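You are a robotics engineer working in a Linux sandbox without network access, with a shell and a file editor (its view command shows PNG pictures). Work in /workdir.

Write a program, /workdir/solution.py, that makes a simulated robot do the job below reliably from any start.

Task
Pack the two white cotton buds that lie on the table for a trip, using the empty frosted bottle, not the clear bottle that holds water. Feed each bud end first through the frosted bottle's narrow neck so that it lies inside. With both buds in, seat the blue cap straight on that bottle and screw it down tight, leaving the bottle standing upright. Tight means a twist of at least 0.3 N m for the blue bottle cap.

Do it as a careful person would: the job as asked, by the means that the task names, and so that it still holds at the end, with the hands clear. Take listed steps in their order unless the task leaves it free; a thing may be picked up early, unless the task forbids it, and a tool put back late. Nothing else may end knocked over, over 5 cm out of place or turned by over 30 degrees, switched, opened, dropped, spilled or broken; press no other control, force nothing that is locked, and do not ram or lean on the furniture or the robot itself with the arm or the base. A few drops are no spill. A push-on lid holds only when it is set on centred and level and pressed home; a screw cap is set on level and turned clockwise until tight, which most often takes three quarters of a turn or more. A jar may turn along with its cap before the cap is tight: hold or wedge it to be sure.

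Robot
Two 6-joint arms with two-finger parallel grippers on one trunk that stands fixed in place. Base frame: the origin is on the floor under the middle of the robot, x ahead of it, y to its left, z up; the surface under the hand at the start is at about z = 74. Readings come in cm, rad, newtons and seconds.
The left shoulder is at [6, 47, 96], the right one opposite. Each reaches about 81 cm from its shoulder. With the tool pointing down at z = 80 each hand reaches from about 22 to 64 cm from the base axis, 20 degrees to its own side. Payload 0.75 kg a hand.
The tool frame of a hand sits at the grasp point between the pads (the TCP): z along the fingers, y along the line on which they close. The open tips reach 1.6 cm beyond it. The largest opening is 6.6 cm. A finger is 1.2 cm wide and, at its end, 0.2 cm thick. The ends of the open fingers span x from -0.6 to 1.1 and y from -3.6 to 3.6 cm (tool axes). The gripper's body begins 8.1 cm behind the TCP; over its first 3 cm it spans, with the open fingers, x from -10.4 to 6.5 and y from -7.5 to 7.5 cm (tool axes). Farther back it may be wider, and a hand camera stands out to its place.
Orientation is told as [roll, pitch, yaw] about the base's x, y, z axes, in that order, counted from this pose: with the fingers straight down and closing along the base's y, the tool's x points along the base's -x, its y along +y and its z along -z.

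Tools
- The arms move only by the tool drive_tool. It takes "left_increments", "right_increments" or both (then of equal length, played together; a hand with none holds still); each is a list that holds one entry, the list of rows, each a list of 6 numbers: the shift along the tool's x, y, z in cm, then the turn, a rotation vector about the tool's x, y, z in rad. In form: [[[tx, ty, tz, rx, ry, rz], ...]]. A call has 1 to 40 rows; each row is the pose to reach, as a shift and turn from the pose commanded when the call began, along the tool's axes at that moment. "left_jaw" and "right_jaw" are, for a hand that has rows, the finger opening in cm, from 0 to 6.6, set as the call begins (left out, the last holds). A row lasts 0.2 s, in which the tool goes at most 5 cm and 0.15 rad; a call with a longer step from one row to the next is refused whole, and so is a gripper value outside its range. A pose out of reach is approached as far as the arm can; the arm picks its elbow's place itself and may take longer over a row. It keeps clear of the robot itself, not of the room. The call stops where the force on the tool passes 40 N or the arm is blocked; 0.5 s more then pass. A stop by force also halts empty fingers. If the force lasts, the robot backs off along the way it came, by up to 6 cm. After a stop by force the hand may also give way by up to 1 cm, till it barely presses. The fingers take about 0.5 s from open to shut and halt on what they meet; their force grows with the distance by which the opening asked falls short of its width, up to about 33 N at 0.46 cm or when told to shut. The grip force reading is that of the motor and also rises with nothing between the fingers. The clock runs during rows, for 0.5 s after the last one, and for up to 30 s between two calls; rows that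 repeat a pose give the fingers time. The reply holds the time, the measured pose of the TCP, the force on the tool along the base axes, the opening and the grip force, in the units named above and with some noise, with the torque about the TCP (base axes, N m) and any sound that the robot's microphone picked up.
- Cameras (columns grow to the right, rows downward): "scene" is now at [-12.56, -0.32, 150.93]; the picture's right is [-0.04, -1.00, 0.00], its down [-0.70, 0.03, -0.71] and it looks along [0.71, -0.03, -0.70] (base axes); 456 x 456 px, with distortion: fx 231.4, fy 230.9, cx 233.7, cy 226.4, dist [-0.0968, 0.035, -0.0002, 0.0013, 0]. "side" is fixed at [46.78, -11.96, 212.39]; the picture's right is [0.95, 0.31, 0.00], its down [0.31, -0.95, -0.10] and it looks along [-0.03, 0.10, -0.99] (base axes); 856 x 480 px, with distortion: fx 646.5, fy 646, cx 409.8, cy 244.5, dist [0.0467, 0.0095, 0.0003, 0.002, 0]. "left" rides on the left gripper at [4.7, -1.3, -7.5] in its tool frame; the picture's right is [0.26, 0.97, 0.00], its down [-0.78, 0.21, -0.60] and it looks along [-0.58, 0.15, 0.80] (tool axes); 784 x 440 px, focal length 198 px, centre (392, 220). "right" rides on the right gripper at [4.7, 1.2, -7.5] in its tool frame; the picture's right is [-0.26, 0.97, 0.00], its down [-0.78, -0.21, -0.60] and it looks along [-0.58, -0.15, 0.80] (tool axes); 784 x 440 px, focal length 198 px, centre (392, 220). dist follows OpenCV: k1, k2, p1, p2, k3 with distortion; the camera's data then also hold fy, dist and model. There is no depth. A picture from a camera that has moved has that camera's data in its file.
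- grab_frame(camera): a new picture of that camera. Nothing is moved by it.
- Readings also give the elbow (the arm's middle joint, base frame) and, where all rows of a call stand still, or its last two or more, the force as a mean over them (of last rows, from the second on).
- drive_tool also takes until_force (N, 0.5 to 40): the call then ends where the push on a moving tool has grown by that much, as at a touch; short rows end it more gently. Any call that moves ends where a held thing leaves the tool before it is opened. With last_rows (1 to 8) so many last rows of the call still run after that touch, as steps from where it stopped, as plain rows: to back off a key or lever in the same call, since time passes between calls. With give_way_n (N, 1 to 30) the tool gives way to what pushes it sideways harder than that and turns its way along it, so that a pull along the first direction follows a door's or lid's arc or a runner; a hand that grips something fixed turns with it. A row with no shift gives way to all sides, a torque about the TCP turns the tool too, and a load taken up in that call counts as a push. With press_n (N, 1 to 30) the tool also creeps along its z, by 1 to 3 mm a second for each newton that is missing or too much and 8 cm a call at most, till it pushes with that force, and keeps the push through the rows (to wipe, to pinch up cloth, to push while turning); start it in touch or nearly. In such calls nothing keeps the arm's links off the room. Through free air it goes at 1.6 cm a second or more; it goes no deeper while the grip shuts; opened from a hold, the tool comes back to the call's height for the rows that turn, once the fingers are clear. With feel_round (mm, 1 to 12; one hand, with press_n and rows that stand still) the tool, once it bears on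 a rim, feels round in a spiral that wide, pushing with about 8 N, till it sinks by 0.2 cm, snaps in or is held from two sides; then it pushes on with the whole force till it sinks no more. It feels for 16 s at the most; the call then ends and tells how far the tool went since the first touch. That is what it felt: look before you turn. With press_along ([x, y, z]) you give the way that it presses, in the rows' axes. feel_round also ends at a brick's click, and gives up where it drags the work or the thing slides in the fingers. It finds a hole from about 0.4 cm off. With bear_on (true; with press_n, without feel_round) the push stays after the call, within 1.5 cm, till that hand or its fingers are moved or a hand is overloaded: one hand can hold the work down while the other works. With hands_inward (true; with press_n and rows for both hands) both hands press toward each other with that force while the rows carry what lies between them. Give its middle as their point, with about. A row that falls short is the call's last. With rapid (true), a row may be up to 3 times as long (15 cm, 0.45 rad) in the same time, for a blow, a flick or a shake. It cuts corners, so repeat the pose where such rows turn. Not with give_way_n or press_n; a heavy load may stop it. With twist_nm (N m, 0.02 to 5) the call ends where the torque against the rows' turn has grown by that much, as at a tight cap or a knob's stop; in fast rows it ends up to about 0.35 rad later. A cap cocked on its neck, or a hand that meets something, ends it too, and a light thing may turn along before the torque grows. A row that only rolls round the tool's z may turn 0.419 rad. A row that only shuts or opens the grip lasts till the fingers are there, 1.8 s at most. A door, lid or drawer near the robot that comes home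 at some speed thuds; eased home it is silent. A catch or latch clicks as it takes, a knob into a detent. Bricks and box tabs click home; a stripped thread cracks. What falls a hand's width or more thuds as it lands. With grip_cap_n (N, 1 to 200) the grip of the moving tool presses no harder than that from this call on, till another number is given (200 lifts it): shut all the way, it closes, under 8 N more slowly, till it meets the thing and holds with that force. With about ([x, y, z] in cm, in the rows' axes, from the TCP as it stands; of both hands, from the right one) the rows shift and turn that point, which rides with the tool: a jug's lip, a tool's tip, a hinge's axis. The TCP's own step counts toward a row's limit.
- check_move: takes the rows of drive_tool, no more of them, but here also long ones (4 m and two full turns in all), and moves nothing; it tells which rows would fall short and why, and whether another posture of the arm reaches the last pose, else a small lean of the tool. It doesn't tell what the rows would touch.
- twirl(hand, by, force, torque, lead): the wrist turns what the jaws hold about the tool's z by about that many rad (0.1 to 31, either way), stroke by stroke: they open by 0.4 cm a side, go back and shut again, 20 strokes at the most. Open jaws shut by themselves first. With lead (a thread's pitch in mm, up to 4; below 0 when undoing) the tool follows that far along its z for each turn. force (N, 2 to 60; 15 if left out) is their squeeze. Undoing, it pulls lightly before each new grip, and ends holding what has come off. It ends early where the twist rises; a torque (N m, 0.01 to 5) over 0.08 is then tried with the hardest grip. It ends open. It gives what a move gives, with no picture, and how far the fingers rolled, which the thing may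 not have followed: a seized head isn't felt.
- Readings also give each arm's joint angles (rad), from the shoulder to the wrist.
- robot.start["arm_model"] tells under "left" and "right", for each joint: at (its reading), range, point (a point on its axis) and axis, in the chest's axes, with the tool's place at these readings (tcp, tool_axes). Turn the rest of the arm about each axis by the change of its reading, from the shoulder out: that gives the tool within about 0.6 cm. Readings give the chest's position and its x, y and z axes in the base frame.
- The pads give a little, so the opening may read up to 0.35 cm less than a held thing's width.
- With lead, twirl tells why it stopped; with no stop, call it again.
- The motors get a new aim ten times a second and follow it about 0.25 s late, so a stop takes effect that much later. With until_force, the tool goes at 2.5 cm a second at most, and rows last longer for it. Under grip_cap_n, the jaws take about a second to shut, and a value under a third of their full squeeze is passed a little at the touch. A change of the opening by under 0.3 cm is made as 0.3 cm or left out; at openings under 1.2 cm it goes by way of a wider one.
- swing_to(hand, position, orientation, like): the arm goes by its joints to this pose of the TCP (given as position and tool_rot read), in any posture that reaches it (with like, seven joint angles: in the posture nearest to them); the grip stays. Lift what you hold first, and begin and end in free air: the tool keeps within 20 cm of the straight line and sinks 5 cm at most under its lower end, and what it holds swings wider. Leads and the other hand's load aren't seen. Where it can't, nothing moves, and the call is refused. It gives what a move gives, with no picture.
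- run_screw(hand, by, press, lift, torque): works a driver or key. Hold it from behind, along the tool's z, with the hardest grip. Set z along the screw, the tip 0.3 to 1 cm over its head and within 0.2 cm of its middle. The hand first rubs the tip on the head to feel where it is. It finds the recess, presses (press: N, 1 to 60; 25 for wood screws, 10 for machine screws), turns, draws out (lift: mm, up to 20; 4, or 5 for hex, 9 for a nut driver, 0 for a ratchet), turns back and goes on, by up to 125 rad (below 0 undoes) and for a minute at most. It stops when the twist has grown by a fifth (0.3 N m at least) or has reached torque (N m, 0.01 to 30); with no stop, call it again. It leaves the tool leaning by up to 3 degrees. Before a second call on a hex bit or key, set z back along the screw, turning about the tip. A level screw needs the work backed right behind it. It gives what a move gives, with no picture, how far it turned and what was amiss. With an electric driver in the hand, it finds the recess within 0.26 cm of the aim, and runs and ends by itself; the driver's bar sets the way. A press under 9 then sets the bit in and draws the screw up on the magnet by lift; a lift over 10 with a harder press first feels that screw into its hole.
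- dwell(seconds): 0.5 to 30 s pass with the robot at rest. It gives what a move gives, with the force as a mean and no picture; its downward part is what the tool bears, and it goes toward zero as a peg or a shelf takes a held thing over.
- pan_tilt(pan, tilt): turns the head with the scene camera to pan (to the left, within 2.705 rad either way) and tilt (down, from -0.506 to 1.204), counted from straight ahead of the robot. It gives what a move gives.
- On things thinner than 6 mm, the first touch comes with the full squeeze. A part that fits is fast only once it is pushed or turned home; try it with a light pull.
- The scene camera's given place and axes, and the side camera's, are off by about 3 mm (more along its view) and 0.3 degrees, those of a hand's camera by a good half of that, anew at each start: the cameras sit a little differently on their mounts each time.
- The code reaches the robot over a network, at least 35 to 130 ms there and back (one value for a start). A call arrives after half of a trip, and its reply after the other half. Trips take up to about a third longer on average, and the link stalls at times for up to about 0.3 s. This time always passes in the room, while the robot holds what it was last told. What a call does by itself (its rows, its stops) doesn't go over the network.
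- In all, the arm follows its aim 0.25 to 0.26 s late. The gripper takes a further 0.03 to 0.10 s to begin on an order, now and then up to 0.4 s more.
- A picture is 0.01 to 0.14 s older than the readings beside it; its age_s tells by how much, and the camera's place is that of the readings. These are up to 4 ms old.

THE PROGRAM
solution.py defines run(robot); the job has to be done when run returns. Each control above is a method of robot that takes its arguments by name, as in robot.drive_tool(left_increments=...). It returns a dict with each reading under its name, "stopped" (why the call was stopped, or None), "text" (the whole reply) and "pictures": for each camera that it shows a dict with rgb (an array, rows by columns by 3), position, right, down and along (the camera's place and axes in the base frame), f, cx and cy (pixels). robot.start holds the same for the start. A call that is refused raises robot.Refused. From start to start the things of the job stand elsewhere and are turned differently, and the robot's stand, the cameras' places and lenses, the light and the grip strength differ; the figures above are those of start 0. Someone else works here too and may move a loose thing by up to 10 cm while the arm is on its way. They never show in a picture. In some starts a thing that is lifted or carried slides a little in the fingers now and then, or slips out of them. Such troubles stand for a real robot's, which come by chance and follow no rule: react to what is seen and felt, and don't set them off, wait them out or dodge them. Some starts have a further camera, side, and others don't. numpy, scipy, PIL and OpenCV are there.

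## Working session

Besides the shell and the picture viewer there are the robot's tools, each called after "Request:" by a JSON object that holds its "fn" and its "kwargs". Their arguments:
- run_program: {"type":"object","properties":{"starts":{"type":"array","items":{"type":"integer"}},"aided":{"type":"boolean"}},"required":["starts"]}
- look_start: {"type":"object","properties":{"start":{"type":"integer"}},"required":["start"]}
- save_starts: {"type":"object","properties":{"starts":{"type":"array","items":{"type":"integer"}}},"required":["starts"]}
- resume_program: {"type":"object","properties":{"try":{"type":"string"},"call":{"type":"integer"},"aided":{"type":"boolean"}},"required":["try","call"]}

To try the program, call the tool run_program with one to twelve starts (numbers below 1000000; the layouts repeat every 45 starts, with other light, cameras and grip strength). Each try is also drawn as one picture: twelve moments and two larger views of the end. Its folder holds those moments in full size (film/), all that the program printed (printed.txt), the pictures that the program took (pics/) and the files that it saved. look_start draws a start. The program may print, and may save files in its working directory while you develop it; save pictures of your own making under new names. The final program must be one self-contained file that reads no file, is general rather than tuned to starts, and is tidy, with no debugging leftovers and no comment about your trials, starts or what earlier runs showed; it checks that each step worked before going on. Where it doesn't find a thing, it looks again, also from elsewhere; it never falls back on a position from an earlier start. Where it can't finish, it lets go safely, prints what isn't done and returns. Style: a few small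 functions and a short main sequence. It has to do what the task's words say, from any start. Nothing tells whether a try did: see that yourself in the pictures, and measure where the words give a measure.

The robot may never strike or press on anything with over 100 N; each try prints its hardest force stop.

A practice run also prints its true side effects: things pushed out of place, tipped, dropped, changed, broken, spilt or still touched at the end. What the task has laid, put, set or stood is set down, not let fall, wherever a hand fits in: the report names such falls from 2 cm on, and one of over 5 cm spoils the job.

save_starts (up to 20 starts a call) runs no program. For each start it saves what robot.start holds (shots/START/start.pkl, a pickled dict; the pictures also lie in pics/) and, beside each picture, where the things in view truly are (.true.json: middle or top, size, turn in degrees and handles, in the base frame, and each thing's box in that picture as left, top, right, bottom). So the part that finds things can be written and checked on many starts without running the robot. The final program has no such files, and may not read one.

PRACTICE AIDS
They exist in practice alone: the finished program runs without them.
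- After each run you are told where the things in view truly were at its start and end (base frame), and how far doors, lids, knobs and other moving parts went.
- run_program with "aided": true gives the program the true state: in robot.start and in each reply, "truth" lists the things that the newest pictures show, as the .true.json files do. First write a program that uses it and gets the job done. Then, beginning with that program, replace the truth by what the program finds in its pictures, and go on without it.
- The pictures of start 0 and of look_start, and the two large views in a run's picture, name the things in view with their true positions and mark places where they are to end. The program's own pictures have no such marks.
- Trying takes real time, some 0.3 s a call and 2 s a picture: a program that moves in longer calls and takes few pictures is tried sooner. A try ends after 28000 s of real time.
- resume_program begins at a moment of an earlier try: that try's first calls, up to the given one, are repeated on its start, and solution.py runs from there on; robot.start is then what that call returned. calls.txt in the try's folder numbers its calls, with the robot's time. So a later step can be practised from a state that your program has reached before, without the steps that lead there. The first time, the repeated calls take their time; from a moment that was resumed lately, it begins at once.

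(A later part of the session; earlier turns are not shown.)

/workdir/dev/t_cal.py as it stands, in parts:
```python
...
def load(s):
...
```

```bash
cd /workdir/dev; cat parts/p5.py parts/p6.py parts/dbg.py build.py ed.py lg lib.py
```

```text
# ---------------------------------------------------------------- looking about

# Hand poses for pictures of the table: azimuth, radius, height, pitch, spin, skew.
CALIBRATION_SPOTS = [(0.5, 40, 26), (0.9, 50, 26, 0, 1.2), (0.9, 54, 26, 0, -1.5), (0.8, 62, 28, 0.7, 2.8),
                     (0.9, 60, 30, 0.8, 1.5, 0.4), (0.35, 33, 26, 0, -1.0)]
SEARCH_SPOTS = [(0.2, 36, 28), (0.8, 36, 28), (0.9, 52, 27), (0.6, 64, 29, 0.7, 2.8)]


class Cell:
    """The two arms and the head, with what is known of the job so far."""

    def __init__(self, robot):
        self.link = Link(robot)
        self.left, self.right = self.arms = Arm(self.link, "left"), Arm(self.link, "right")
        self.head = None        # the true pose of the head's camera
        self.bottle = None      # where the bottle was last seen
        self.packed = 0
        self.put_back = {}      # for a hand that holds something, the pose at which to let go of it

    def other(self, arm):
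        return self.left if arm is self.right else self.right

    def park(self):
        for arm in self.arms:
            arm.park()

    def overview(self):
        view = self.link.picture("scene")
        view.pose = self.head
        for arm in self.arms:
            view.hide_balls(*arm.balls(arm.pose))
        keep(view, "scene")  # DBG
        return view

    def views(self):
        """Pictures of the table: from the head first, then from several places with each hand."""
        self.park()
        yield self.overview()
        for arm in self.arms:
            for spot in SEARCH_SPOTS:
                arm.swing(arm.polar(*spot))
                yield arm.look()
            arm.park()

    def search(self, finder, name):
        for view in self.views():
            found = finder(view)
            if found is not None:
                self.park()
                return found
        raise Trouble(f"{name} was not found")

    def without_bottle(self, view):
        view.hide(self.bottle + outline([(z, r + 0.5) for z, r in BOTTLE], view.eye - self.bottle)[0])
        return view


def calibrate(cell):
    """Find the errors of both arms' readings from pictures of the table."""
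    cell.park()
    cell.link.call("pan_tilt", pan=0.0, tilt=0.85)
    overview, views = cell.link.picture("scene"), []
    keep(overview, "scene")  # DBG
    for arm in cell.arms:
        for spot in CALIBRATION_SPOTS:
            arm.swing(arm.polar(*spot))
            views.append(arm.look())
        arm.park()
    views, spread, agreement = align(overview, views)
    note("agreement", agreement)  # DBG
    cell.head = views[0].pose
    for arm, own in zip(cell.arms, np.arange(1, len(views)).reshape(2, -1)):
        own = own[agreement[own] > 0.55]
        if len(own) < 4 or fit_errors(arm, [views[i] for i in own], spread[own]) > 0.3:
            raise Trouble(f"the {arm.name} arm could not be calibrated")
        note("error", arm.name, np.degrees(arm.error[:6]), arm.error[6:])  # DBG


def watch_bottle(cell, arm):
    """Bring a hand's camera near the bottle and measure where it stands; gives the picture."""
    for _ in range(3):
        back = -heading(arm.toward(cell.bottle))
        spots = [arm.facing(cell.bottle + (RIM + 9) * UP + far * back, pitch)
                 for far in (9, 13, 17, 21, 25) for pitch in (0.25, 0.5, 0.75)]
        arm.swing(next(filter(arm.reaches, spots), spots[-1]))
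        view, expected = arm.look(), cell.bottle
        if length(see_bottle(cell, view) - expected) < 3:
            return view
    raise Trouble("the bottle does not stay in its place")


def see_bottle(cell, view):
    place = find_bottle(view, cell.bottle)
    if place is None:
        raise Trouble("the bottle is not seen where it stood")
    cell.bottle = place
    return place


# ---------------------------------------------------------------- the bottle

BODY_GRIP = 9.7                         # the height at which the bottle is held
LEVEL = np.pi / 2                       # the pitch of a level hand


def in_reach(cell, places, margin=0.0):
    """Whether the right hand gets over a bottle there and both hands get to it level."""
    return ((abs(cell.right.distance(places) - 48.5) < 6.5 - margin) & (places[..., 0] > 33 + margin)
            & (abs(cell.left.distance(places) - 64) < 13 - margin))


def clearance(arm, tool, bottle):
    """How near the arm comes to the bottle on its way down to a pose."""
    nearest = []
    for step in arm.path(arm.above(tool), tool, 4):
        middles, radii = arm.balls(step)
        on_axis = bottle + np.clip(middles[:, 2:] - TABLE, 0, RIM - 3) * UP
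        nearest.append((length(middles - on_axis) - radii - 3).min())
    return min(nearest)


def choose_place(cell, views, first, others):
    """A free place for the bottle, away from the things to be picked, and how high to carry it there."""
    step, area = 0.5, (18, 80, -36, 28)
    grid = table_grid(step, area)
    seen, wood = (np.array([v.sample(getattr(v, name), grid) > 0.5 for v in views]) for name in ("open", "wood"))
    free = seen.any(0) & ~(seen & ~wood).any(0) | (length(grid - cell.bottle) < 4.5)
    for thing in [first] + others:
        free &= length((grid - thing)[..., :2]) > 2.5
    room = ndimage.distance_transform_edt(free) * step
    places = grid[in_reach(cell, grid, 1.0)]
    ways = (np.linspace(cell.bottle, places, 30)[..., :2] - area[::2]) / step
    room = ndimage.map_coordinates(room, np.moveaxis(ways, -1, 0), order=1, mode="nearest")
    cost = (0.05 * length(places - cell.bottle) + 10 * lack(room[-1], 4.5) + 0.5 * lack(room.min(0), 4)
            + 3 * lack(length(places - first), 12) + sum(0.3 * lack(length(places - t), 16) for t in [first] + others))
    best = cost.argmin()
    note("place", places[best], cost[best], room[-1, best], room[:, best].min())  # DBG
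    picture("free", free * 255)  # DBG
    return places[best], 1.6 if room[:, best].min() > 3.7 else 3.8


def before_bottle(cell, arm, pitch):
    return arm.facing(cell.bottle + BODY_GRIP * UP, pitch) @ pose([0, 0, -6.5])


def grip_bottle(cell, arm, pitch):
    """Move in on the bottle's body from the side and shut the fingers on it."""
    arm.go(before_bottle(cell, arm, pitch), within=0.15)
    arm.go(arm.facing(cell.bottle + BODY_GRIP * UP, pitch), 0.7, within=0.25)
    arm.look()  # DBG
    opening = arm.grip(0, 9, grip_cap_n=18)
    note("bottle grip", opening, arm.reading("finger_force"))  # DBG
    if opening < 5.2:
        raise Trouble("the fingers did not shut on the bottle")


def move_bottle(cell, first, others):
    """Carry the bottle, just over the table, to where both hands can work on it."""
    overview = cell.overview()
    arm = cell.right if 38 < cell.right.distance(cell.bottle) < 76 else cell.left
    pitch = LEVEL - (0.4 if arm is cell.right and cell.bottle[0] < 36 else 0)
    views = [overview, watch_bottle(cell, arm)]
    place, lift = choose_place(cell, [cell.without_bottle(v) for v in views], first, others)
    arm.travel(before_bottle(cell, arm, pitch), OPEN)
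    arm.look()  # DBG
    cell.overview()  # DBG
    grip_bottle(cell, arm, pitch)
    height = arm.pose[2, 3] - TABLE
    cell.overview()  # DBG
    arm.line(shifted(arm.pose, lift * UP), 0.5)
    cell.overview()  # DBG
    arm.line(arm.facing(place + (height + lift) * UP, pitch), 1.2)
    cell.overview()  # DBG
    arm.line(arm.facing(place + (height - 0.15) * UP, pitch), 0.4)
    cell.overview()  # DBG
    arm.grip(OPEN)
    cell.bottle = place
    arm.line(before_bottle(cell, arm, pitch) if arm.reaches(before_bottle(cell, arm, pitch)) else arm.pose, 1.0)
    arm.park()
    see_bottle(cell, cell.overview())


def make_room(cell, plan, first, others):
    """Move the bottle if it is out of reach or in the way of the next grasp."""
    if not in_reach(cell, cell.bottle) or plan() is None:
        move_bottle(cell, first, others)


def best_grasp(cell, options):
    """Of (arm, pose, cost) options, the cheapest that is in reach and clear of the bottle."""
    rated = []
    for arm, tool, cost in options:
        if arm.reaches(tool) and arm.reaches(arm.above(tool)):
            room, q = clearance(arm, tool, cell.bottle), arm.solve(tool)
            far_side = carry(tool, HAND_BALLS[:, :3])[:, 0].max()
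            if room > 1.0:
                rated.append((cost + lack(room, 4) + 5 * lack(q[2], 0.8) + 0.1 * abs(q[5]) + 0.5 * lack(62, far_side), arm, tool))
    return min(rated, key=lambda option: option[0])[1:] if rated else None


def hover(cell, thing, plan, finder, jaw):
    """Bring a hand just over a thing, following it if it is not where it was; gives the arm and its grasp."""
    holder = None
    for _ in range(4):
        choice = plan(thing, holder)
        if choice is None:
            break
        holder, tool = choice
        if gap(holder.pose, holder.above(tool, 8))[0] < 1.5 and gap(holder.pose, tool)[1] < 0.2:
            return holder, tool
        holder.travel(holder.above(tool, 8), jaw)
        thing = finder(holder.look(), thing)
        if thing is None:
            break
    raise Trouble("the hand could not be brought over the thing to pick")


# ---------------------------------------------------------------- the buds

def bud_grasp(cell, bud, arm=None):
    """A pinch near one end of the bud; for a far bud the hand leans, and may turn it as it shuts."""
    middle, along = bud
    options = []
    for hand, way, (pitch, skew) in itertools.product(
            [arm] if arm else cell.arms, (along, -along),
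            [(0, 0)] + list(itertools.product((0.2, 0.35, 0.5, 0.6), (0, -0.35, 0.35, -0.7, 0.7)))):
        tool = aim(middle - 1.8 * way, bearing(way) + skew, pitch, np.pi)
        options.append((hand, tool @ pose(-PINCH), 12 * pitch + 3 * abs(skew) + 0.02 * hand.distance(middle)))
    return best_grasp(cell, options)


def nearest_bud(cell, view, near=None):
    buds = find_buds(cell.without_bottle(view), None if near is None else near[0])
    return min(buds, key=lambda bud: 0 if near is None else length(bud[0] - near[0]), default=None)


def pick_bud(cell, bud):
    """Pinch a bud off the table; gives the arm, and the bud's free end and direction in its tool frame."""
    arm, tool = hover(cell, bud, lambda b, a: bud_grasp(cell, b, a), lambda v, b: nearest_bud(cell, v, b), 3.0)
    note("bud grasp", arm.name, tool[:3, 3], tool[:3, 0], tool[:3, 2])  # DBG
    arm.go(shifted(tool, 1.2 * UP), 1.0, within=0.12)
    arm.look()  # DBG
    arm.line(shifted(tool, -0.35 * UP), 0.4)
    note("on table", arm.pose[:3, 3] - tool[:3, 3], arm.reading("wrist_force"))  # DBG
    arm.grip(0, grip_cap_n=200)
    note("pinched", arm.pose[:3, 3] - tool[:3, 3], arm.opening, arm.reading("finger_force"))  # DBG
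    cell.put_back[arm] = tool
    lean = np.arccos(np.clip(-tool[2, 2], -1, 1))
    along = np.array([np.cos(lean), 0, np.sin(lean)])
    arm.line(arm.above(tool, 5), 0.7)
    view = arm.look()
    tip, _ = find_held_bud(view, view.tool, along, 2, 0.1)
    return arm, PINCH + along * ((tip - PINCH) @ along), along


def over_neck(cell, arm, tip, along, height):
    """The pose that holds the bud upright with its free end so high over the middle of the neck."""
    pitch = LEVEL - max(np.arctan2(along[2], along[0]), -0.1)
    return arm.facing(cell.bottle + (RIM + height) * UP, pitch) @ pose(-tip)


def feed_bud(cell, arm, tip, along):
    """Lower the bud's end into the neck while the other hand's camera watches, and let it slide in."""
    watcher = cell.other(arm)
    arm.rise()
    arm.look()  # DBG
    arm.swing(arm.above(over_neck(cell, arm, tip, along, 2.5)))
    arm.look()  # DBG
    watch_bottle(cell, watcher)
    for height in (2.5, 1.0, 1.0, 1.0, 1.0):
        arm.go(over_neck(cell, arm, tip, along, height), 0.8, within=0.15)
        view = watcher.look()
        see_bottle(cell, view)
        tip, along = find_held_bud(view, arm.pose, along, 1, 0.7)
        miss = carry(arm.pose, tip) - cell.bottle - RIM * UP
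        note("miss", miss, arm.pose[:3, :3] @ along)  # DBG
        arm.look()  # DBG
        if height < 2 and length(miss[:2]) < 0.4 and (arm.pose[:3, :3] @ along)[2] < -0.96:
            break
    else:
        raise Trouble("the bud could not be brought over the neck")
    arm.line(shifted(arm.pose, (miss[2] + 3.0) * arm.pose[:3, :3] @ along), 0.5)
    watcher.look()  # DBG
    arm.grip(2.0)
    del cell.put_back[arm]
    watcher.look()  # DBG
    watcher.park()
    arm.park()


def pack_bud(cell):
    cell.bottle = cell.search(find_bottle, "the frosted bottle")
    bud = cell.search(lambda view: nearest_bud(cell, view), "a cotton bud")
    view = cell.without_bottle(cell.overview())
    others = [b[0] for b in find_buds(view)] + [c for c in [find_cap(view)] if c is not None]
    make_room(cell, lambda: bud_grasp(cell, bud), bud[0], others)
    feed_bud(cell, *pick_bud(cell, bud))
    cell.packed += 1


# ---------------------------------------------------------------- the cap

CAP_GRIP = 0.45 + TIP       # the TCP's height over the cap's lower edge


def cap_grasp(cell, cap):
    spins = np.arange(-7, 8) * 0.39
    return best_grasp(cell, [(cell.right, cell.right.facing(cap + CAP_GRIP * UP, 0, spin), 0) for spin in spins])


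def pick_cap(cell, cap):
    arm, tool = hover(cell, cap, lambda c, _: cap_grasp(cell, c), find_cap, 5.6)
    arm.go(shifted(tool, 2 * UP), 1.0)
    arm.go(tool, 0.5)
    opening = arm.grip(0, 9, grip_cap_n=15)
    note("cap grip", opening, arm.reading("finger_force"), arm.pose[:3, 3] - tool[:3, 3])  # DBG
    if abs(opening - 3.5) > 0.4:
        raise Trouble("the fingers did not shut on the cap")
    cell.put_back[arm] = tool
    arm.look()  # DBG
    arm.line(arm.above(tool, 6), 0.8)
    arm.look()  # DBG


def close_bottle(cell):
    left, right = cell.arms
    cell.bottle = cell.search(find_bottle, "the frosted bottle")
    cap = cell.search(find_cap, "the blue cap")
    make_room(cell, lambda: cap_grasp(cell, cap), cap, [])
    watch_bottle(cell, left)
    left.park()
    pick_cap(cell, cap)
    right.rise()
    right.swing(right.above(right.facing(cell.bottle + [0, -15, 20], 0, LEVEL)))
    right.look()  # DBG
    left.travel(before_bottle(cell, left, LEVEL), OPEN)
    cell.overview()  # DBG
    over = right.facing(cell.bottle + (RIM + CAP_GRIP) * UP, 0, LEVEL)
    for by in ([-4.5, -10, -7], [-4.5, 10, -7], [-7, 0, -5], [-4.5, 0, -4]):  # DBG
        right.line(over @ pose(by))  # DBG
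        right.look()  # DBG
    grip_bottle(cell, left, LEVEL)
    right.look()  # DBG
    left.look()  # DBG
    right.go(shifted(over, 1.0 * UP), 0.8, within=0.05)
    right.look()  # DBG
    left.look()  # DBG
    cell.overview()  # DBG
    right.line(shifted(over, -0.3 * UP), 0.3)
    del cell.put_back[right]
    reply = right.drive([right.aimed] * 8, press_n=5)
    note("pressed", right.pose[:3, 3] - over[:3, 3], reply["text"][-700:])  # DBG
    right.look()  # DBG
    reply = cell.link.call("twirl", hand="right", by=12, force=20, torque=0.45, lead=3)
    right.resync()
    note("twirled", right.pose[:3, 3] - over[:3, 3], reply["text"])  # DBG
    right.look()  # DBG
    right.grip(OPEN)
    right.line(shifted(right.pose, 3 * UP), 0.8)
    right.park()
    left.grip(OPEN)
    left.line(before_bottle(cell, left, LEVEL), 0.8)
    left.park()
    watch_bottle(cell, right)
    right.park()


# ---------------------------------------------------------------- the job

def let_go(cell):
    """Set down what the hands hold, open them and take them clear."""
    for arm in (cell.right, cell.left):
        place = cell.put_back.pop(arm, None)
        if place is not None and arm.opening > 0.15:
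            cell.other(arm).park()
            with contextlib.suppress(Trouble):
                arm.travel(place)
        arm.grip(OPEN)
        arm.park()


def attempt(cell, step, tries=5):
    """Do a step, starting it afresh when it goes wrong; tells whether it worked."""
    for _ in range(tries):
        try:
            step(cell)
            return True
        except Trouble as trouble:
            note("TROUBLE", trouble)  # DBG
            print(trouble)
            let_go(cell)
    return False


def run(robot):
    cell = Cell(robot)
    steps = [(calibrate, "calibrating the arms"), (pack_bud, "packing the first bud"),
             (pack_bud, "packing the second bud"), (close_bottle, "screwing the cap on")]
    for i, (step, _) in enumerate(steps):
        note("STEP", _)  # DBG
        if not attempt(cell, step):
            print("Not done:", ", ".join(name for _, name in steps[i:]))
            return
    print("Both buds are in the bottle and the cap is tight.")


# ---- development wrapper
import pickle, traceback, os, time
np.set_printoptions(suppress=True, linewidth=250, precision=2)
_S = {"clock": 0, "n": 0, "calls": 0, "log": []}
def note(*a):
    with open("log.txt", "a") as f:
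        print("%6.1f #%d" % (_S["clock"], _S["calls"]), *[round(float(x), 3) if isinstance(x, (float, np.floating)) else x for x in a], file=f)
def keep(view, name):
    _S["n"] += 1; view.tag = "%03d_%s" % (_S["n"], name); os.makedirs("v", exist_ok=True)
    cv2.imwrite("v/%s.png" % view.tag, view.rgb[..., ::-1])
    pickle.dump({k: (v > 0.5 if k == "open" else v) for k, v in view.__dict__.items() if k not in ("rgb", "wood", "grain", "white", "pale", "blue")} | {"truth": _S.get("truth"), "open": np.packbits(view.open > 0.5)}, open("v/%s.pkl" % view.tag, "wb"))
    note("view", view.tag, *["%s %s" % (t["name"].split()[-1], t["centre"]) + (" t%s" % t["tilt"] if t.get("tilt") else "") + (" y%s" % t["yaw"] if "cap" in t["name"] or "bottle" in t["name"] else "") for t in sorted(_S.get("truth") or [], key=lambda t: t["name"]) if t["name"] in ("cotton bud", "frosted bottle", "blue bottle cap")])
def mark(view, name, points):
    with open("marks.txt", "a") as f:
        print(getattr(view, "tag", "x"), name, *np.round(view.project(np.array(points)).ravel(), 2), file=f)
def picture(name, image):
    cv2.imwrite("%s_%d.png" % (name, _S["n"]), np.asarray(image, np.uint8))
class _Spy:
    def __init__(s, r): s.r, s.start, s.Refused = r, r.start, r.Refused
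    def __getattr__(s, n):
        def f(**k):
            _S["calls"] += 1
            r = getattr(s.r, n)(**k)
            _S["clock"] = r.get("clock", _S["clock"])
            t = r.get("truth")
            if n == "grab_frame": _S["truth"] = t.get("things") if isinstance(t, dict) else t
            _S["log"].append((n, k, {a: b for a, b in r.items() if a != "pictures"}))
            extra = [l for l in r["text"].split("\n") if l and not l.startswith(("left_", "right_", "chest", "head", "clock", "taken")) and "allow" not in l]
            if r.get("stopped") or extra: note("  >>", n, r.get("stopped"), extra)
            return r
        return f
_run = run
def run(robot):
    t = time.time()
    try:
        _run(_Spy(robot))
    except Exception:
        note(traceback.format_exc()); print(traceback.format_exc()[-500:])
    note("END", time.time() - t)
    pickle.dump(_S["log"], open("log.pkl", "wb"))
import sys
s=''.join(open(f'/workdir/dev/parts/p{i}.py').read() for i in (1,2,3,4,5,6))
if 'final' in sys.argv: s=''.join(l for l in s.splitlines(True) if '# DBG' not in l)
else: s+=open('/workdir/dev/parts/dbg.py').read()
compile(s,'solution.py','exec'); open('/workdir/solution.py','w').write(s); print(len(s.splitlines()),'lines')
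def ed(n,*pairs):
    f=f'/workdir/dev/parts/{n}.py'; s=open(f).read()
    for a,b in zip(pairs[::2],pairs[1::2]):
        assert s.count(a)==1,(n,s.count(a),a); s=s.replace(a,b)
    open(f,'w').write(s)
#!/bin/bash
# lg RUN [grep-pattern]
sed -n '/STEP packing the first/,$p' /workdir/runs/$1/log.txt | sed -e 's/  */ /g' -e 's/, 74.2\]/]/g' -e 's/; the commanded pose.*//' | grep -E "${2:-.}" | cut -c1-${3:-170}
import pickle,sys,time,types,glob,json
exec(''.join(open(f'/workdir/dev/parts/p{i}.py').read() for i in (1,2,3,4,5,6)))
np.set_printoptions(suppress=True,linewidth=220,precision=2)
VERBOSE=[False]
def note(*a):
    if VERBOSE[0]: print(*[round(float(x),3) if isinstance(x,(float,np.floating)) else x for x in a])
def mark(*a): pass
def keep(*a): pass
def picture(*a): pass
def loadview(path):
    path=path.rsplit('.',1)[0]; d=pickle.load(open(path+'.pkl','rb')); rgb=cv2.imread(path+'.png')[...,::-1]
    v=View(dict(rgb=rgb,right=[1,0,0],down=[0,1,0],along=[0,0,1],position=[0,0,0],f=1,cx=0,cy=0)); v.__dict__.update(d)
    v.open=np.unpackbits(d['open'])[:rgb.shape[0]*rgb.shape[1]].reshape(rgb.shape[:2]).astype(np.float32); return v
def fakecell(s=0):
    return Cell(types.SimpleNamespace(start=pickle.load(open(f'/workdir/shots/{s%45}/start.pkl','rb'))))
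```

View /workdir/start0/pics/000_side.png

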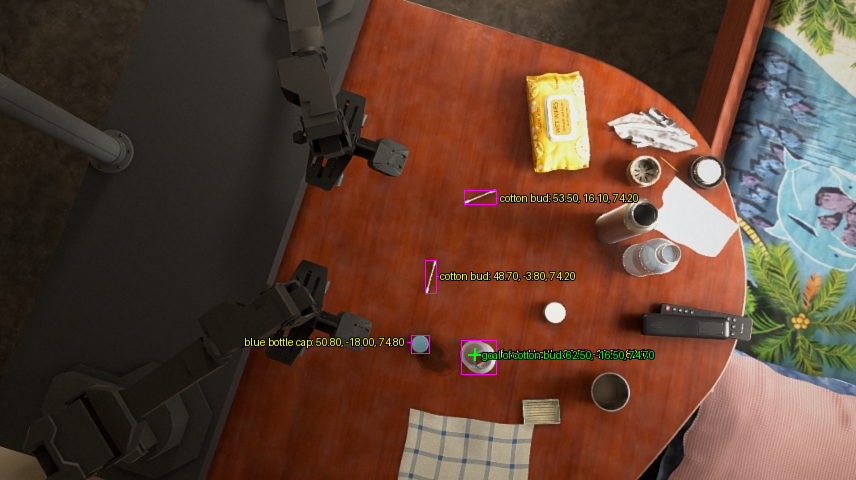

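```bash
cd /workdir/dev; ls ../runs | tail -20; for r in 008_start12 008_start0; do echo == $r; ./lg $r 'TROUBLE|>>|pinched|on table|held\?|miss|bud grasp|STEP' 200 | head -40; done
```

```text
004_start19
005_start6
006_start0
006_start100
006_start19
006_start33
006_start6
006_start61
007_start0
007_start19
007_start33
008_start0
008_start12
008_start19
008_start27
008_start33
008_start7
== 008_start12
 49.6 #42 STEP packing the first bud
 63.8 #49 bud grasp left [33.13 18.45 75.6 ] [-0.88 0.47 0. ] [ 0. 0. -1.]
 72.1 #55 on table [-0.02 -0.06 -0.05] [-2.1, 2.8, 13.1]
 73.8 #56 pinched [-0.02 -0.09 -0.05] 0.37 32.5
 76.8 #59 held? 1.011 [-0.01] [0.07] 5.0 [5.75 0.06 1.37] [1. 0. 0.]
 92.3 #72 held? 0.249 [0.02] [0.05] 4.3 [ 5.4 -0. 1.3] [1. 0. 0.]
 92.3 #72 miss [-0.06 0.16 2.62] [ 0. 0.01 -1. ]
 97.6 #78 held? 0.003 [-0.35] [0.76] 2.8 [3.93 0. 2. ] [ 0.95 -0. 0.32]
 97.6 #78 TROUBLE the bud is not seen in the fingers
 125.5 #94 bud grasp left [33.35 10.01 75.6 ] [0.11 0.99 0. ] [ 0. 0. -1.]
 132.2 #99 on table [-0.07 -0.01 -0.06] [-3.2, 4.0, 11.2]
 134.2 #100 pinched [-0.08 -0.06 -0.06] 0.37 32.4
 137.2 #103 held? 0.955 [0.02] [-0.] 5.15 [5.75 0.05 1.37] [1. 0. 0.]
 152.8 #116 held? 0.263 [-0.02] [0.13] 4.25 [5.45 0. 1.32] [1. 0. 0.01]
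 152.8 #116 miss [-0.06 0.15 2.69] [ 0. -0.01 -1. ]
 158.3 #122 held? 0.134 [-0.04] [0.26] 2.7 [3.87 0. 1.37] [1. 0. 0.06]
 158.3 #122 TROUBLE the bud is not seen in the fingers
 186.3 #138 bud grasp left [33.19 18.56 75.6 ] [-0.89 0.46 0. ] [ 0. 0. -1.]
 198.4 #147 on table [-0.1 0.13 -0.05] [-12.9, 11.9, 13.5]
 200.2 #148 pinched [-0.08 -0.05 -0.06] 0.37 33.3
 203.2 #151 held? 0.952 [-0.01] [0.14] 4.95 [5.65 0.13 1.37] [1. 0.01 0. ]
 222.8 #167 held? 0.191 [0.04] [-0.01] 4.15 [ 5.18 -0. 1.29] [ 1. -0. -0.01]
 222.8 #167 miss [-0.01 0.07 2.91] [-0.01 0.01 -1. ]
 231.1 #175 held? -0.004 [0.7] [-0.9] 3.15 [ 3.89 0. -1.73] [ 0.59 -0. -0.81]
 231.1 #175 TROUBLE the bud is not seen in the fingers
 260.2 #192 bud grasp left [33.31 18.43 75.6 ] [-0.89 0.47 0. ] [ 0. 0. -1.]
 265.6 #196 on table [-0.02 0.04 -0.05] [-3.3, 3.4, 13.7]
 267.4 #197 pinched [ 0.04 0.01 -0.06] 0.37 33.3
 270.4 #200 held? 1.021 [-0.01] [0.13] 4.95 [5.7 0.12 1.37] [ 1. 0.01 -0. ]
 285.9 #213 held? 0.255 [0.04] [0.01] 4.05 [5.28 0. 1.33] [1. 0. 0.02]
 285.9 #213 miss [-0.04 0.08 2.77] [ 0.01 -0.01 -1. ]
 292.9 #220 held? -0.0 [0.7] [-0.87] 3.7 [ 3.33 0. -0.43] [ 0.72 0. -0.69]
 292.9 #220 TROUBLE the bud is not seen in the fingers
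 320.7 #236 bud grasp left [33.38 18.62 75.6 ] [-0.89 0.46 0. ] [ 0. 0. -1.]
 326.1 #240 on table [-0.03 -0.05 -0.04] [1.6, -2.0, 14.6]
 327.8 #241 pinched [ 0.11 0.09 -0.06] 0.37 32.7
 330.9 #244 held? 0.939 [-0.01] [0.13] 5.15 [5.85 0.12 1.37] [1. 0.01 0. ]
 354.6 #263 held? 0.252 [0.02] [0.09] 4.5 [5.53 0. 1.22] [ 1. -0. -0.02]
 354.6 #263 miss [-0.07 0.1 2.88] [-0.02 0.01 -1. ]
 362.8 #271 held? 0.126 [-0.1] [0.36] 2.8 [3.85 0. 1.38] [ 1. -0. 0.06]
== 008_start0
 50.1 #42 STEP packing the first bud
 111.6 #79 bud grasp left [55.35 17.12 75.6 ] [-0.77 -0.64 0. ] [ 0. 0. -1.]
 118.4 #84 on table [-0.01 0.06 -0.04] [-22.9, 12.6, 10.3]
 120.2 #85 pinched [ 0.04 0.01 -0.03] 0.0 24.9
 123.3 #88 held? 0.001 [-0.1] [0.05] 5.1 [ 3.42 -0.54 1.37] [ 0.97 -0.24 0. ]
 123.3 #88 TROUBLE the bud is not seen in the fingers
 139.8 #99 bud grasp left [53.27 25.65 75.6 ] [-0.57 -0.82 0. ] [ 0. 0. -1.]
 145.3 #103 on table [-0.01 -0.11 -0.02] [-17.4, 7.4, 8.4]
 147.1 #104 pinched [ 0.14 -0.11 -0.05] 0.36 33.1
 150.2 #107 held? 1.136 [-0.04] [0.09] 4.45 [ 5.7 -0.02 1.37] [ 1. -0.01 -0. ]
 156.4 #112 TROUBLE swing_to was refused: it found no way there; nothing moved
 178.7 #125 bud grasp left [53.41 25.83 75.6 ] [-0.56 -0.83 0. ] [ 0. 0. -1.]
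 184.1 #129 on table [ 0.19 -0.03 -0.01] [-6.4, 2.0, 8.8]
 185.9 #130 pinched [ 0.28 -0.01 -0.02] 0.36 33.1
 189.0 #133 held? 0.993 [-0.06] [0.13] 4.6 [5.8 0.01 1.37] [ 1. -0. -0.]
 195.3 #138 TROUBLE swing_to was refused: it found no way there; nothing moved
 217.6 #151 bud grasp left [53.28 25.75 75.6 ] [-0.56 -0.83 0. ] [ 0. 0. -1.]
 223.1 #155 on table [-0.04 -0.03 -0.03] [-12.9, 6.6, 10.1]
 224.9 #156 pinched [ 0.07 -0.09 -0.03] 0.36 33.0
 227.9 #159 held? 1.132 [-0.04] [0.09] 4.45 [ 5.7 -0.02 1.37] [ 1. -0. 0.]
 234.3 #163 >> swing_to stopped (left hand): the held thing left the tool
 234.3 #163 TROUBLE the left arm was stopped: stopped (left hand): the held thing left the tool
 248.5 #173 bud grasp left [55.18 2.82 75.34] [ 0.84 -0.25 0.48] [ 0.46 -0.14 -0.88]
 253.9 #177 on table [ 0.11 -0.11 0.14] [-11.9, 12.2, 9.5]
 255.7 #178 pinched [ 0.24 -0.07 0.15] 0.33 33.0
 258.9 #181 held? 1.232 [0.02] [-0.01] 5.15 [5.07 0.08 4.03] [0.88 0.01 0.48]
 263.1 #185 TROUBLE swing_to was refused: it found no way there; nothing moved
```

```bash
cd /workdir/dev; for r in 007_start0 007_start19 007_start33 008_start0 008_start19 008_start33 008_start7 008_start27; do echo == $r; ./lg $r 'TROUBLE|pinched' 120 | sed -e 's/TROUBLE//' -e 's/the left arm was stopped: stopped//' -e 's/the right arm was stopped: stopped//' -e 's/swing_to was refused: it found no way there; nothing moved/NOWAY/' | head -14; done
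```

```text
== 007_start0
 133.0 #81 pinched [0.14 0. 0. ] 0.36 32.6
 139.2 #86  NOWAY
== 007_start19
 128.8 #79 pinched [-0.01 0.04 -0.12] 0.39 26.1
 135.2 #84  NOWAY
 179.3 #104 pinched [ 0.09 -0.11 -0.1 ] 0.39 25.6
 185.6 #109  NOWAY
 227.8 #127 pinched [ 0.04 -0.02 -0.12] 0.39 26.4
 234.1 #132  NOWAY
== 007_start33
 143.0 #87 pinched [ 0.01 -0.47 -0.04] 0.36 33.3
 145.1 #88   in row 6 (left hand): the held thing left the tool
 189.8 #107 pinched [-0.01 0.04 -0.06] 0.36 32.5
 196.0 #112  NOWAY
 238.8 #130 pinched [-0.07 -0.17 -0.07] 0.36 33.6
 245.1 #135  NOWAY
== 008_start0
 120.2 #85 pinched [ 0.04 0.01 -0.03] 0.0 24.9
 123.3 #88  the bud is not seen in the fingers
 147.1 #104 pinched [ 0.14 -0.11 -0.05] 0.36 33.1
 156.4 #112  NOWAY
 185.9 #130 pinched [ 0.28 -0.01 -0.02] 0.36 33.1
 195.3 #138  NOWAY
 224.9 #156 pinched [ 0.07 -0.09 -0.03] 0.36 33.0
 234.3 #163   (left hand): the held thing left the tool
 255.7 #178 pinched [ 0.24 -0.07 0.15] 0.33 33.0
 263.1 #185  NOWAY
== 008_start19
 116.0 #84 pinched [ 0.08 0.01 -0.12] 0.39 25.7
 123.4 #91  NOWAY
 151.4 #109 pinched [-0.01 -0.01 -0.13] 0.39 25.7
 158.8 #116  NOWAY
 186.4 #134 pinched [ 0.03 0.12 -0.15] 0.39 25.6
 193.8 #141  NOWAY
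 221.3 #159 pinched [ 0.04 0.06 -0.12] 0.39 26.2
 223.5 #160   in row 6 (left hand): the held thing left the tool
 246.2 #176 pinched [ 0.04 0.11 -0.14] 0.39 26.3
 253.6 #183  NOWAY
== 008_start33
 121.1 #86 pinched [ 0.05 -0.11 -0.06] 0.36 33.5
 129.8 #93   (left hand): the held thing left the tool
 158.7 #114 pinched [ 0.03 0.13 -0.08] 0.36 33.7
 168.0 #122  NOWAY
 198.0 #140 pinched [-0.04 0.05 -0.08] 0.36 32.7
 207.2 #148  NOWAY
 236.9 #166 pinched [ 0.1 0.05 -0.1 ] 0.36 33.2
 246.1 #174  NOWAY
 275.9 #192 pinched [-0.02 0.05 -0.1 ] 0.36 32.8
 282.0 #196   in row 9 (left hand): the held thing left the tool
== 008_start7
 86.2 #63 pinched [ 0.35 -0.17 0.03] 0.34 27.1
 93.5 #70  NOWAY
 135.8 #96 pinched [ 0.31 -0.17 0.06] 0.38 27.6
 143.1 #103  NOWAY
 180.5 #127 pinched [-0.13 -0.29 -0.07] 0.38 27.0
 200.0 #144  the bud is not seen in the fingers
 237.5 #167 pinched [-0.26 -0.22 -0.07] 0.38 26.2
 242.9 #171   in row 6 (left hand): the held thing left the tool
 266.3 #188 pinched [-0.09 -0.27 -0.07] 0.38 27.0
 269.3 #191  the bud is not seen in the fingers
== 008_start27
 80.0 #64  the right hand did not get to its place
```

```bash
cd /workdir/dev; sed -n '/#79 bud grasp/,/#92 /p' ../runs/008_start0/log.txt | cut -c1-200 | head -30; ls ../runs/008_start0/v | grep png | tr '\n' ' ' | cut -c1-900
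```

```text
 111.6 #79 bud grasp left [55.35 17.12 75.6 ] [-0.77 -0.64  0.  ] [ 0.  0. -1.]
 114.1 #80 line left [55.35 17.12 76.8 ] err [-0.02 -0.09  0.15] 0.003 q [0.53 1.   0.93 0.04 1.18 1.3 ]
 115.5 #81   settle [ 0.03 -0.03 -0.06] 0.002 need [-1.26  4.36 -3.39 -0.85  2.42 -0.59] pull [ 2.83 22.24 -3.87 -0.   -3.51  0.  ] fr 20.04
 116.5 #83 view 028_left cap [50.8, -18.0, 74.8] y-180.0 bud [48.7, -3.8, 74.2] bud [51.8, 24.3, 74.2] bottle [39.8, -6.8, 82.1] y-55.0
 118.4 #84 line left [55.35 17.12 75.25] err [-0.01  0.06  0.31] 0.003 q [0.53 1.02 0.93 0.04 1.16 1.3 ]
 118.4 #84 on table [-0.01  0.06 -0.04] [-22.9, 12.6, 10.3]
 120.2 #85 pinched [ 0.04  0.01 -0.03] 0.0 24.9
 122.2 #86 line left [55.35 17.12 79.  ] err [ 0.01  0.04 -0.14] 0.005 q [0.53 0.97 0.91 0.04 1.23 1.3 ]
 123.3 #88 view 029_left cap [50.8, -18.0, 74.8] y-180.0 bud [48.7, -3.8, 74.2] bud [51.8, 24.3, 74.2] bottle [39.8, -6.8, 82.1] y-55.0
 123.3 #88 held? 0.001 [-0.1] [0.05] 5.1 [ 3.42 -0.54  1.37] [ 0.97 -0.24  0.  ]
 123.3 #88 TROUBLE the bud is not seen in the fingers
 129.9 #91 line left [ 52.06  19.26 103.  ] err [-0.11 -0.08  0.03] 0.004 q [0.53 0.69 0.62 0.04 1.79 1.3 ]
 131.9 #93 view 030_scene bud [48.7, -3.8, 74.2] bud [51.8, 24.3, 74.2] bottle [39.8, -6.8, 82.1] y-55.0
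 131.9 #93 bottle? [39.8 -6.8 74. ] 0.984 [39.73 -7.07 74.  ] 1.0 0.712
 131.9 #94 view 031_scene bud [48.7, -3.8, 74.2] bud [51.8, 24.3, 74.2] bottle [39.8, -6.8, 82.1] y-55.0
 131.9 #94 bud? [52.22 24.17 74.23] [0.57 0.82 0.  ] 0.46 7.5
 131.9 #95 view 032_scene bud [48.7, -3.8, 74.2] bud [51.8, 24.3, 74.2] bottle [39.8, -6.8, 82.1] y-55.0
 131.9 #95 bud? [52.19 24.16 74.23] [0.57 0.82 0.  ] 0.439 7.55
 131.9 #95 cap? [ 51.2 -18.2  74. ] 1.0 [ 51.24 -18.37  74.  ] 1.0 0.158
 138.7 #97 line left [53.35 25.82 82.  ] err [ 0.06 -0.1  -0.05] 0.004 q [0.41 0.7  1.33 0.04 1.08 1.45]
 139.8 #99 view 033_left cap [50.8, -18.0, 74.8] y-180.0 bud [48.7, -3.8, 74.2] bud [51.8, 24.3, 74.2] bottle [39.8, -6.8, 82.1] y-55.0
 139.8 #99 bud? [52.13 24.01 74.23] [0.57 0.82 0.  ] 0.781 7.6
 139.8 #99 bud grasp left [53.27 25.65 75.6 ] [-0.57 -0.82  0.  ] [ 0.  0. -1.]
 142.4 #100 line left [53.27 25.65 76.8 ] err [-0.05 -0.04  0.01] 0.003 q [0.41 0.78 1.36 0.04 0.96 1.45]
 143.5 #102 view 034_left cap [50.8, -18.0, 74.8] y-180.0 bud [48.7, -3.8, 74.2] bud [51.8, 24.3, 74.2] bottle [39.8, -6.8, 82.1] y-55.0
 145.3 #103 line left [53.27 25.65 75.25] err [-0.01 -0.11  0.33] 0.004 q [0.41 0.81 1.35 0.05 0.94 1.45]
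 145.3 #103 on table [-0.01 -0.11 -0.02] [-17.4, 7.4, 8.4]
 147.1 #104 pinched [ 0.14 -0.11 -0.05] 0.36 33.1
 149.1 #105 line left [53.27 25.65 79.  ] err [ 0.03 -0.01 -0.21] 0.004 q [0.41 0.75 1.34 0.04 1.02 1.45]
 150.2 #107 view 035_left cap [50.8, -18.0, 74.8] y-180.0 bud [48.7, -3.8, 74.2] bud [51.9, 24.4, 77.5] bottle [39.8, -6.8, 82.1] y-55.0
001_scene.png 002_left.png 003_left.png 004_left.png 005_left.png 006_left.png 007_left.png 008_right.png 009_right.png 010_right.png 011_right.png 012_right.png 013_right.png 014_scene.png 015_scene.png 016_scene.png 017_scene.png 018_right.png 019_right.png 020_scene.png 021_right.png 022_scene.png 023_scene.png 024_scene.png 025_scene.png 026_scene.png 027_left.png 028_left.png 029_left.png 030_scene.png 031_scene.png 032_scene.png 033_left.png 034_left.png 035_left.png 036_left.png 037_scene.png 038_scene.png 039_scene.png 040_left.png 041_left.png 042_left.png 043_left.png 044_scene.png 045_scene.png 046_scene.png 047_left.png 048_left.png 049_left.png 050_left.png 051_scene.png 052_scene.png 053_scene.png 054_left.png 055_left.png 056_left.png 057_left.png 
```

```bash
cd /workdir/dev; cat sheet.py; sed -n '/#59 held/,/#78 TROUBLE/p' ../runs/008_start12/log.txt | cut -c1-170 | grep -v settle | head -30
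```

```text
import sys,cv2,numpy as np,glob,os
# sheet.py run tag[:x0,y0,x1,y1[,zoom]] ...   (tag prefix; '+' before a tag draws marks)
run=glob.glob('/workdir/runs/'+sys.argv[1])[0]; ims=[]
M=[l.split() for l in open(run+'/marks.txt')] if os.path.exists(run+'/marks.txt') else []
for a in sys.argv[2:]:
    r=run
    if '/' in a: r,a=a.split('/'); r=glob.glob('/workdir/runs/'+r)[0]
    if os.path.exists(r+'/marks.txt'): M=[l.split() for l in open(r+'/marks.txt')]
    tag,*box=a.split(':'); m=tag.startswith('+'); tag=tag.lstrip('+')
    f=sorted(glob.glob(f'{r}/v/{int(tag):03d}_*.png'))[0]; im=cv2.imread(f); name=os.path.basename(f)[:-4]
    b=[float(v) for v in box[0].split(',')] if box else [0,0,im.shape[1],im.shape[0]]
    z=b[4] if len(b)>4 else 1; x0,y0,x1,y1=map(int,b[:4])
    im=cv2.resize(im[y0:y1,x0:x1],None,fx=z,fy=z,interpolation=cv2.INTER_CUBIC)
    if m:
        for l in M:
            if l[0]==name:
                for p in np.array(l[2:],float).reshape(-1,2): cv2.circle(im,tuple(int(v) for v in (p-[x0,y0]+.5)*z),3 if l[1]=='held' else 0,(0,255,0),1)
    cv2.putText(im,name,(3,14),0,.5,(0,255,255),1); ims.append(im)
W=1570; rows=[[]]
for im in ims:
    if sum(i.shape[1] for i in rows[-1])+im.shape[1]>W: rows.append([])
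    rows[-1].append(im)
W=max(sum(i.shape[1] for i in r) for r in rows); out=[]
for r in rows:
    h=max(i.shape[0] for i in r); x=np.hstack([np.pad(i,((0,h-i.shape[0]),(0,0),(0,0))) for i in r]); out.append(np.pad(x,((0,0),(0,W-x.shape[1]),(0,0))))
cv2.imwrite('/tmp/a.png',np.vstack(out))
  76.8 #59 held? 1.011 [-0.01] [0.07] 5.0 [5.75 0.06 1.37] [1. 0. 0.]
  79.9 #60 line left [ 33.07  18.58 103.  ] err [-0.01  0.05 -0.14] 0.002 q [ 0.81  0.12  1.52 -0.01  1.52  0.31]
  81.0 #62 view 020_left cap [31.0, -13.0, 74.8] y-180.0 bud [33.4, 11.9, 74.2] bud [31.0, 19.5, 101.6] bottle [39.8, -9.4, 82.1] y107.0
  86.0 #66 view 021_left cap [31.0, -13.0, 74.8] y-180.0 bud [33.4, 11.9, 74.2] bud [39.5, -9.3, 100.8] t89 bottle [39.8, -9.4, 82.1] y107.0
  88.8 #69 view 022_right cap [31.0, -13.0, 74.8] y-180.0 bud [33.4, 11.9, 74.2] bud [39.5, -9.3, 100.7] t89 bottle [39.8, -9.4, 82.1] y107.0
  88.8 #69 bottle? [39.29 -9.55 74.  ] 0.965 [39.79 -9.25 74.  ] 0.94 0.688
  91.3 #70 line left [39.09 -8.08 98.55] err [-0.02  0.03 -0.1 ] 0.01 q [ 1.03  0.58  1.68 -0.02 -0.67 -0.01]
  92.3 #72 view 023_right cap [31.0, -13.0, 74.8] y-180.0 bud [33.4, 11.9, 74.2] bud [39.7, -9.3, 96.3] t89 bottle [39.8, -9.4, 82.1] y107.0
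  92.3 #72 bottle? [39.39 -9.65 74.  ] 0.949 [39.81 -9.27 74.  ] 0.942 0.698
  92.3 #72 held? 0.249 [0.02] [0.05] 4.3 [ 5.4 -0.   1.3] [1. 0. 0.]
  92.3 #72 miss [-0.06  0.16  2.62] [ 0.    0.01 -1.  ]
  93.8 #74 view 024_left cap [31.0, -13.0, 74.8] y-180.0 bud [33.4, 11.9, 74.2] bud [39.7, -9.3, 96.2] t89 bottle [39.8, -9.4, 82.1] y107.0
  95.2 #75 line left [39.16 -8.18 96.71] err [-0.01  0.03 -0.23] 0.008 q [ 1.03  0.63  1.68 -0.02 -0.7  -0.01]
  97.6 #78 view 025_right cap [31.0, -13.0, 74.8] y-180.0 bud [33.4, 11.9, 74.2] bud [39.8, -9.5, 94.7] t90 bottle [39.8, -9.4, 82.1] y107.0
  97.6 #78 bottle? [39.41 -9.67 74.  ] 0.929 [39.79 -9.29 74.  ] 0.933 0.686
  97.6 #78 held? 0.003 [-0.35] [0.76] 2.8 [3.93 0.   2.  ] [ 0.95 -0.    0.32]
  97.6 #78 TROUBLE the bud is not seen in the fingers
```

```bash
cd /workdir/dev; python sheet.py 008_start12 023 024 025:290,60,490,260,2 023:290,60,490,260,2 024:250,240,500,440,2
```

```text
(no output)
```

View /tmp/a.png

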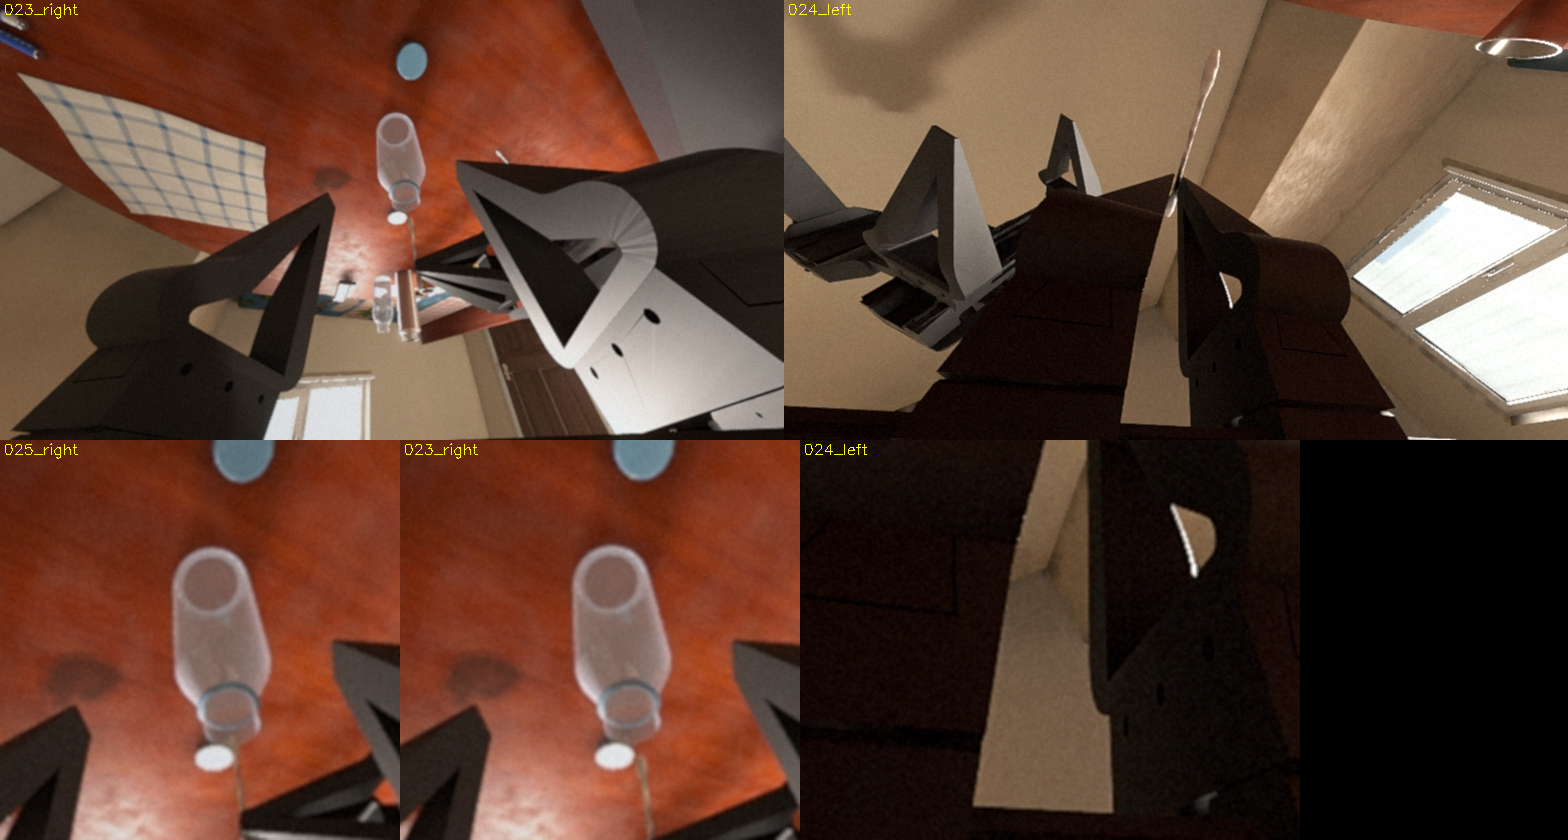

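```bash
cd /workdir/dev; cat > moves.py <<'E'
import sys,glob,pickle,re,numpy as np
for r in sorted(sum((glob.glob('/workdir/runs/'+a) for a in sys.argv[1:]),[])):
    try: L=pickle.load(open(r+'/log.pkl','rb'))
    except Exception: continue
    last={}; out=[]
    for i,(n,k,rep) in enumerate(L):
        t=rep.get('truth'); t=t.get('things') if isinstance(t,dict) else t
        if n!='grab_frame' or not t: continue
        cur={}
        for x in t:
            if x['name'] in("cotton bud","frosted bottle","blue bottle cap"): cur.setdefault(x['name'],[]).append(np.array(x['centre']))
        for nm,cs in cur.items():
            for c in cs:
                known=last.setdefault(nm,[])
                if c[2]>(83 if 'fro' in nm else 75.2): continue
                if all(np.linalg.norm(c-k_)>1.0 for k_ in known):
                    if i>5:
                        d=[np.linalg.norm(np.array(rep[h+'_position'])-c) for h in('left','right')] if 'left_position' in rep else None
                        out.append(f"{nm[:6]}->{c[:2]} t{rep.get('clock')} #{i+1}")
                    known.append(c)
    print(r.split('/')[-1],out)
E
python moves.py '00[678]*' | cut -c1-330
```

```text
006_start0 ['blue b->[ 50.8 -18. ] tNone #11']
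006_start100 ['blue b->[25.4 -8. ] tNone #11']
006_start19 ['blue b->[35.  -2.2] tNone #8']
006_start33 ['blue b->[31.5 -8. ] tNone #8']
006_start6 ['blue b->[ 36.9 -13. ] tNone #11']
006_start61 ['blue b->[ 54.6 -18. ] tNone #11']
007_start0 ['blue b->[ 50.8 -18. ] tNone #10', 'cotton->[44.4  0. ] tNone #72', 'froste->[41.9 -4.7] tNone #72']
007_start19 ['blue b->[35.  -2.2] tNone #7', 'froste->[ 48.3 -12.9] tNone #70']
007_start33 ['blue b->[31.5 -8. ] tNone #7', 'froste->[ 47.  -12.6] tNone #76', 'cotton->[40.2 30.2] tNone #96']
008_start0 ['blue b->[ 50.8 -18. ] tNone #10', 'froste->[39.8 -6.8] tNone #70', 'cotton->[51.8 24.3] tNone #83', 'cotton->[57.2  3.5] tNone #165']
008_start12 ['blue b->[ 31. -13.] tNone #10']
008_start19 ['blue b->[35.  -2.2] tNone #7', 'froste->[ 48.4 -12.9] tNone #68']
008_start27 ['blue b->[ 29.9 -13. ] tNone #10']
008_start33 ['blue b->[31.5 -8. ] tNone #7', 'froste->[ 47.2 -12.6] tNone #69', 'cotton->[46.9 26.5] tNone #97']
008_start7 ['cotton->[37.6 12.6] tNone #174']
```

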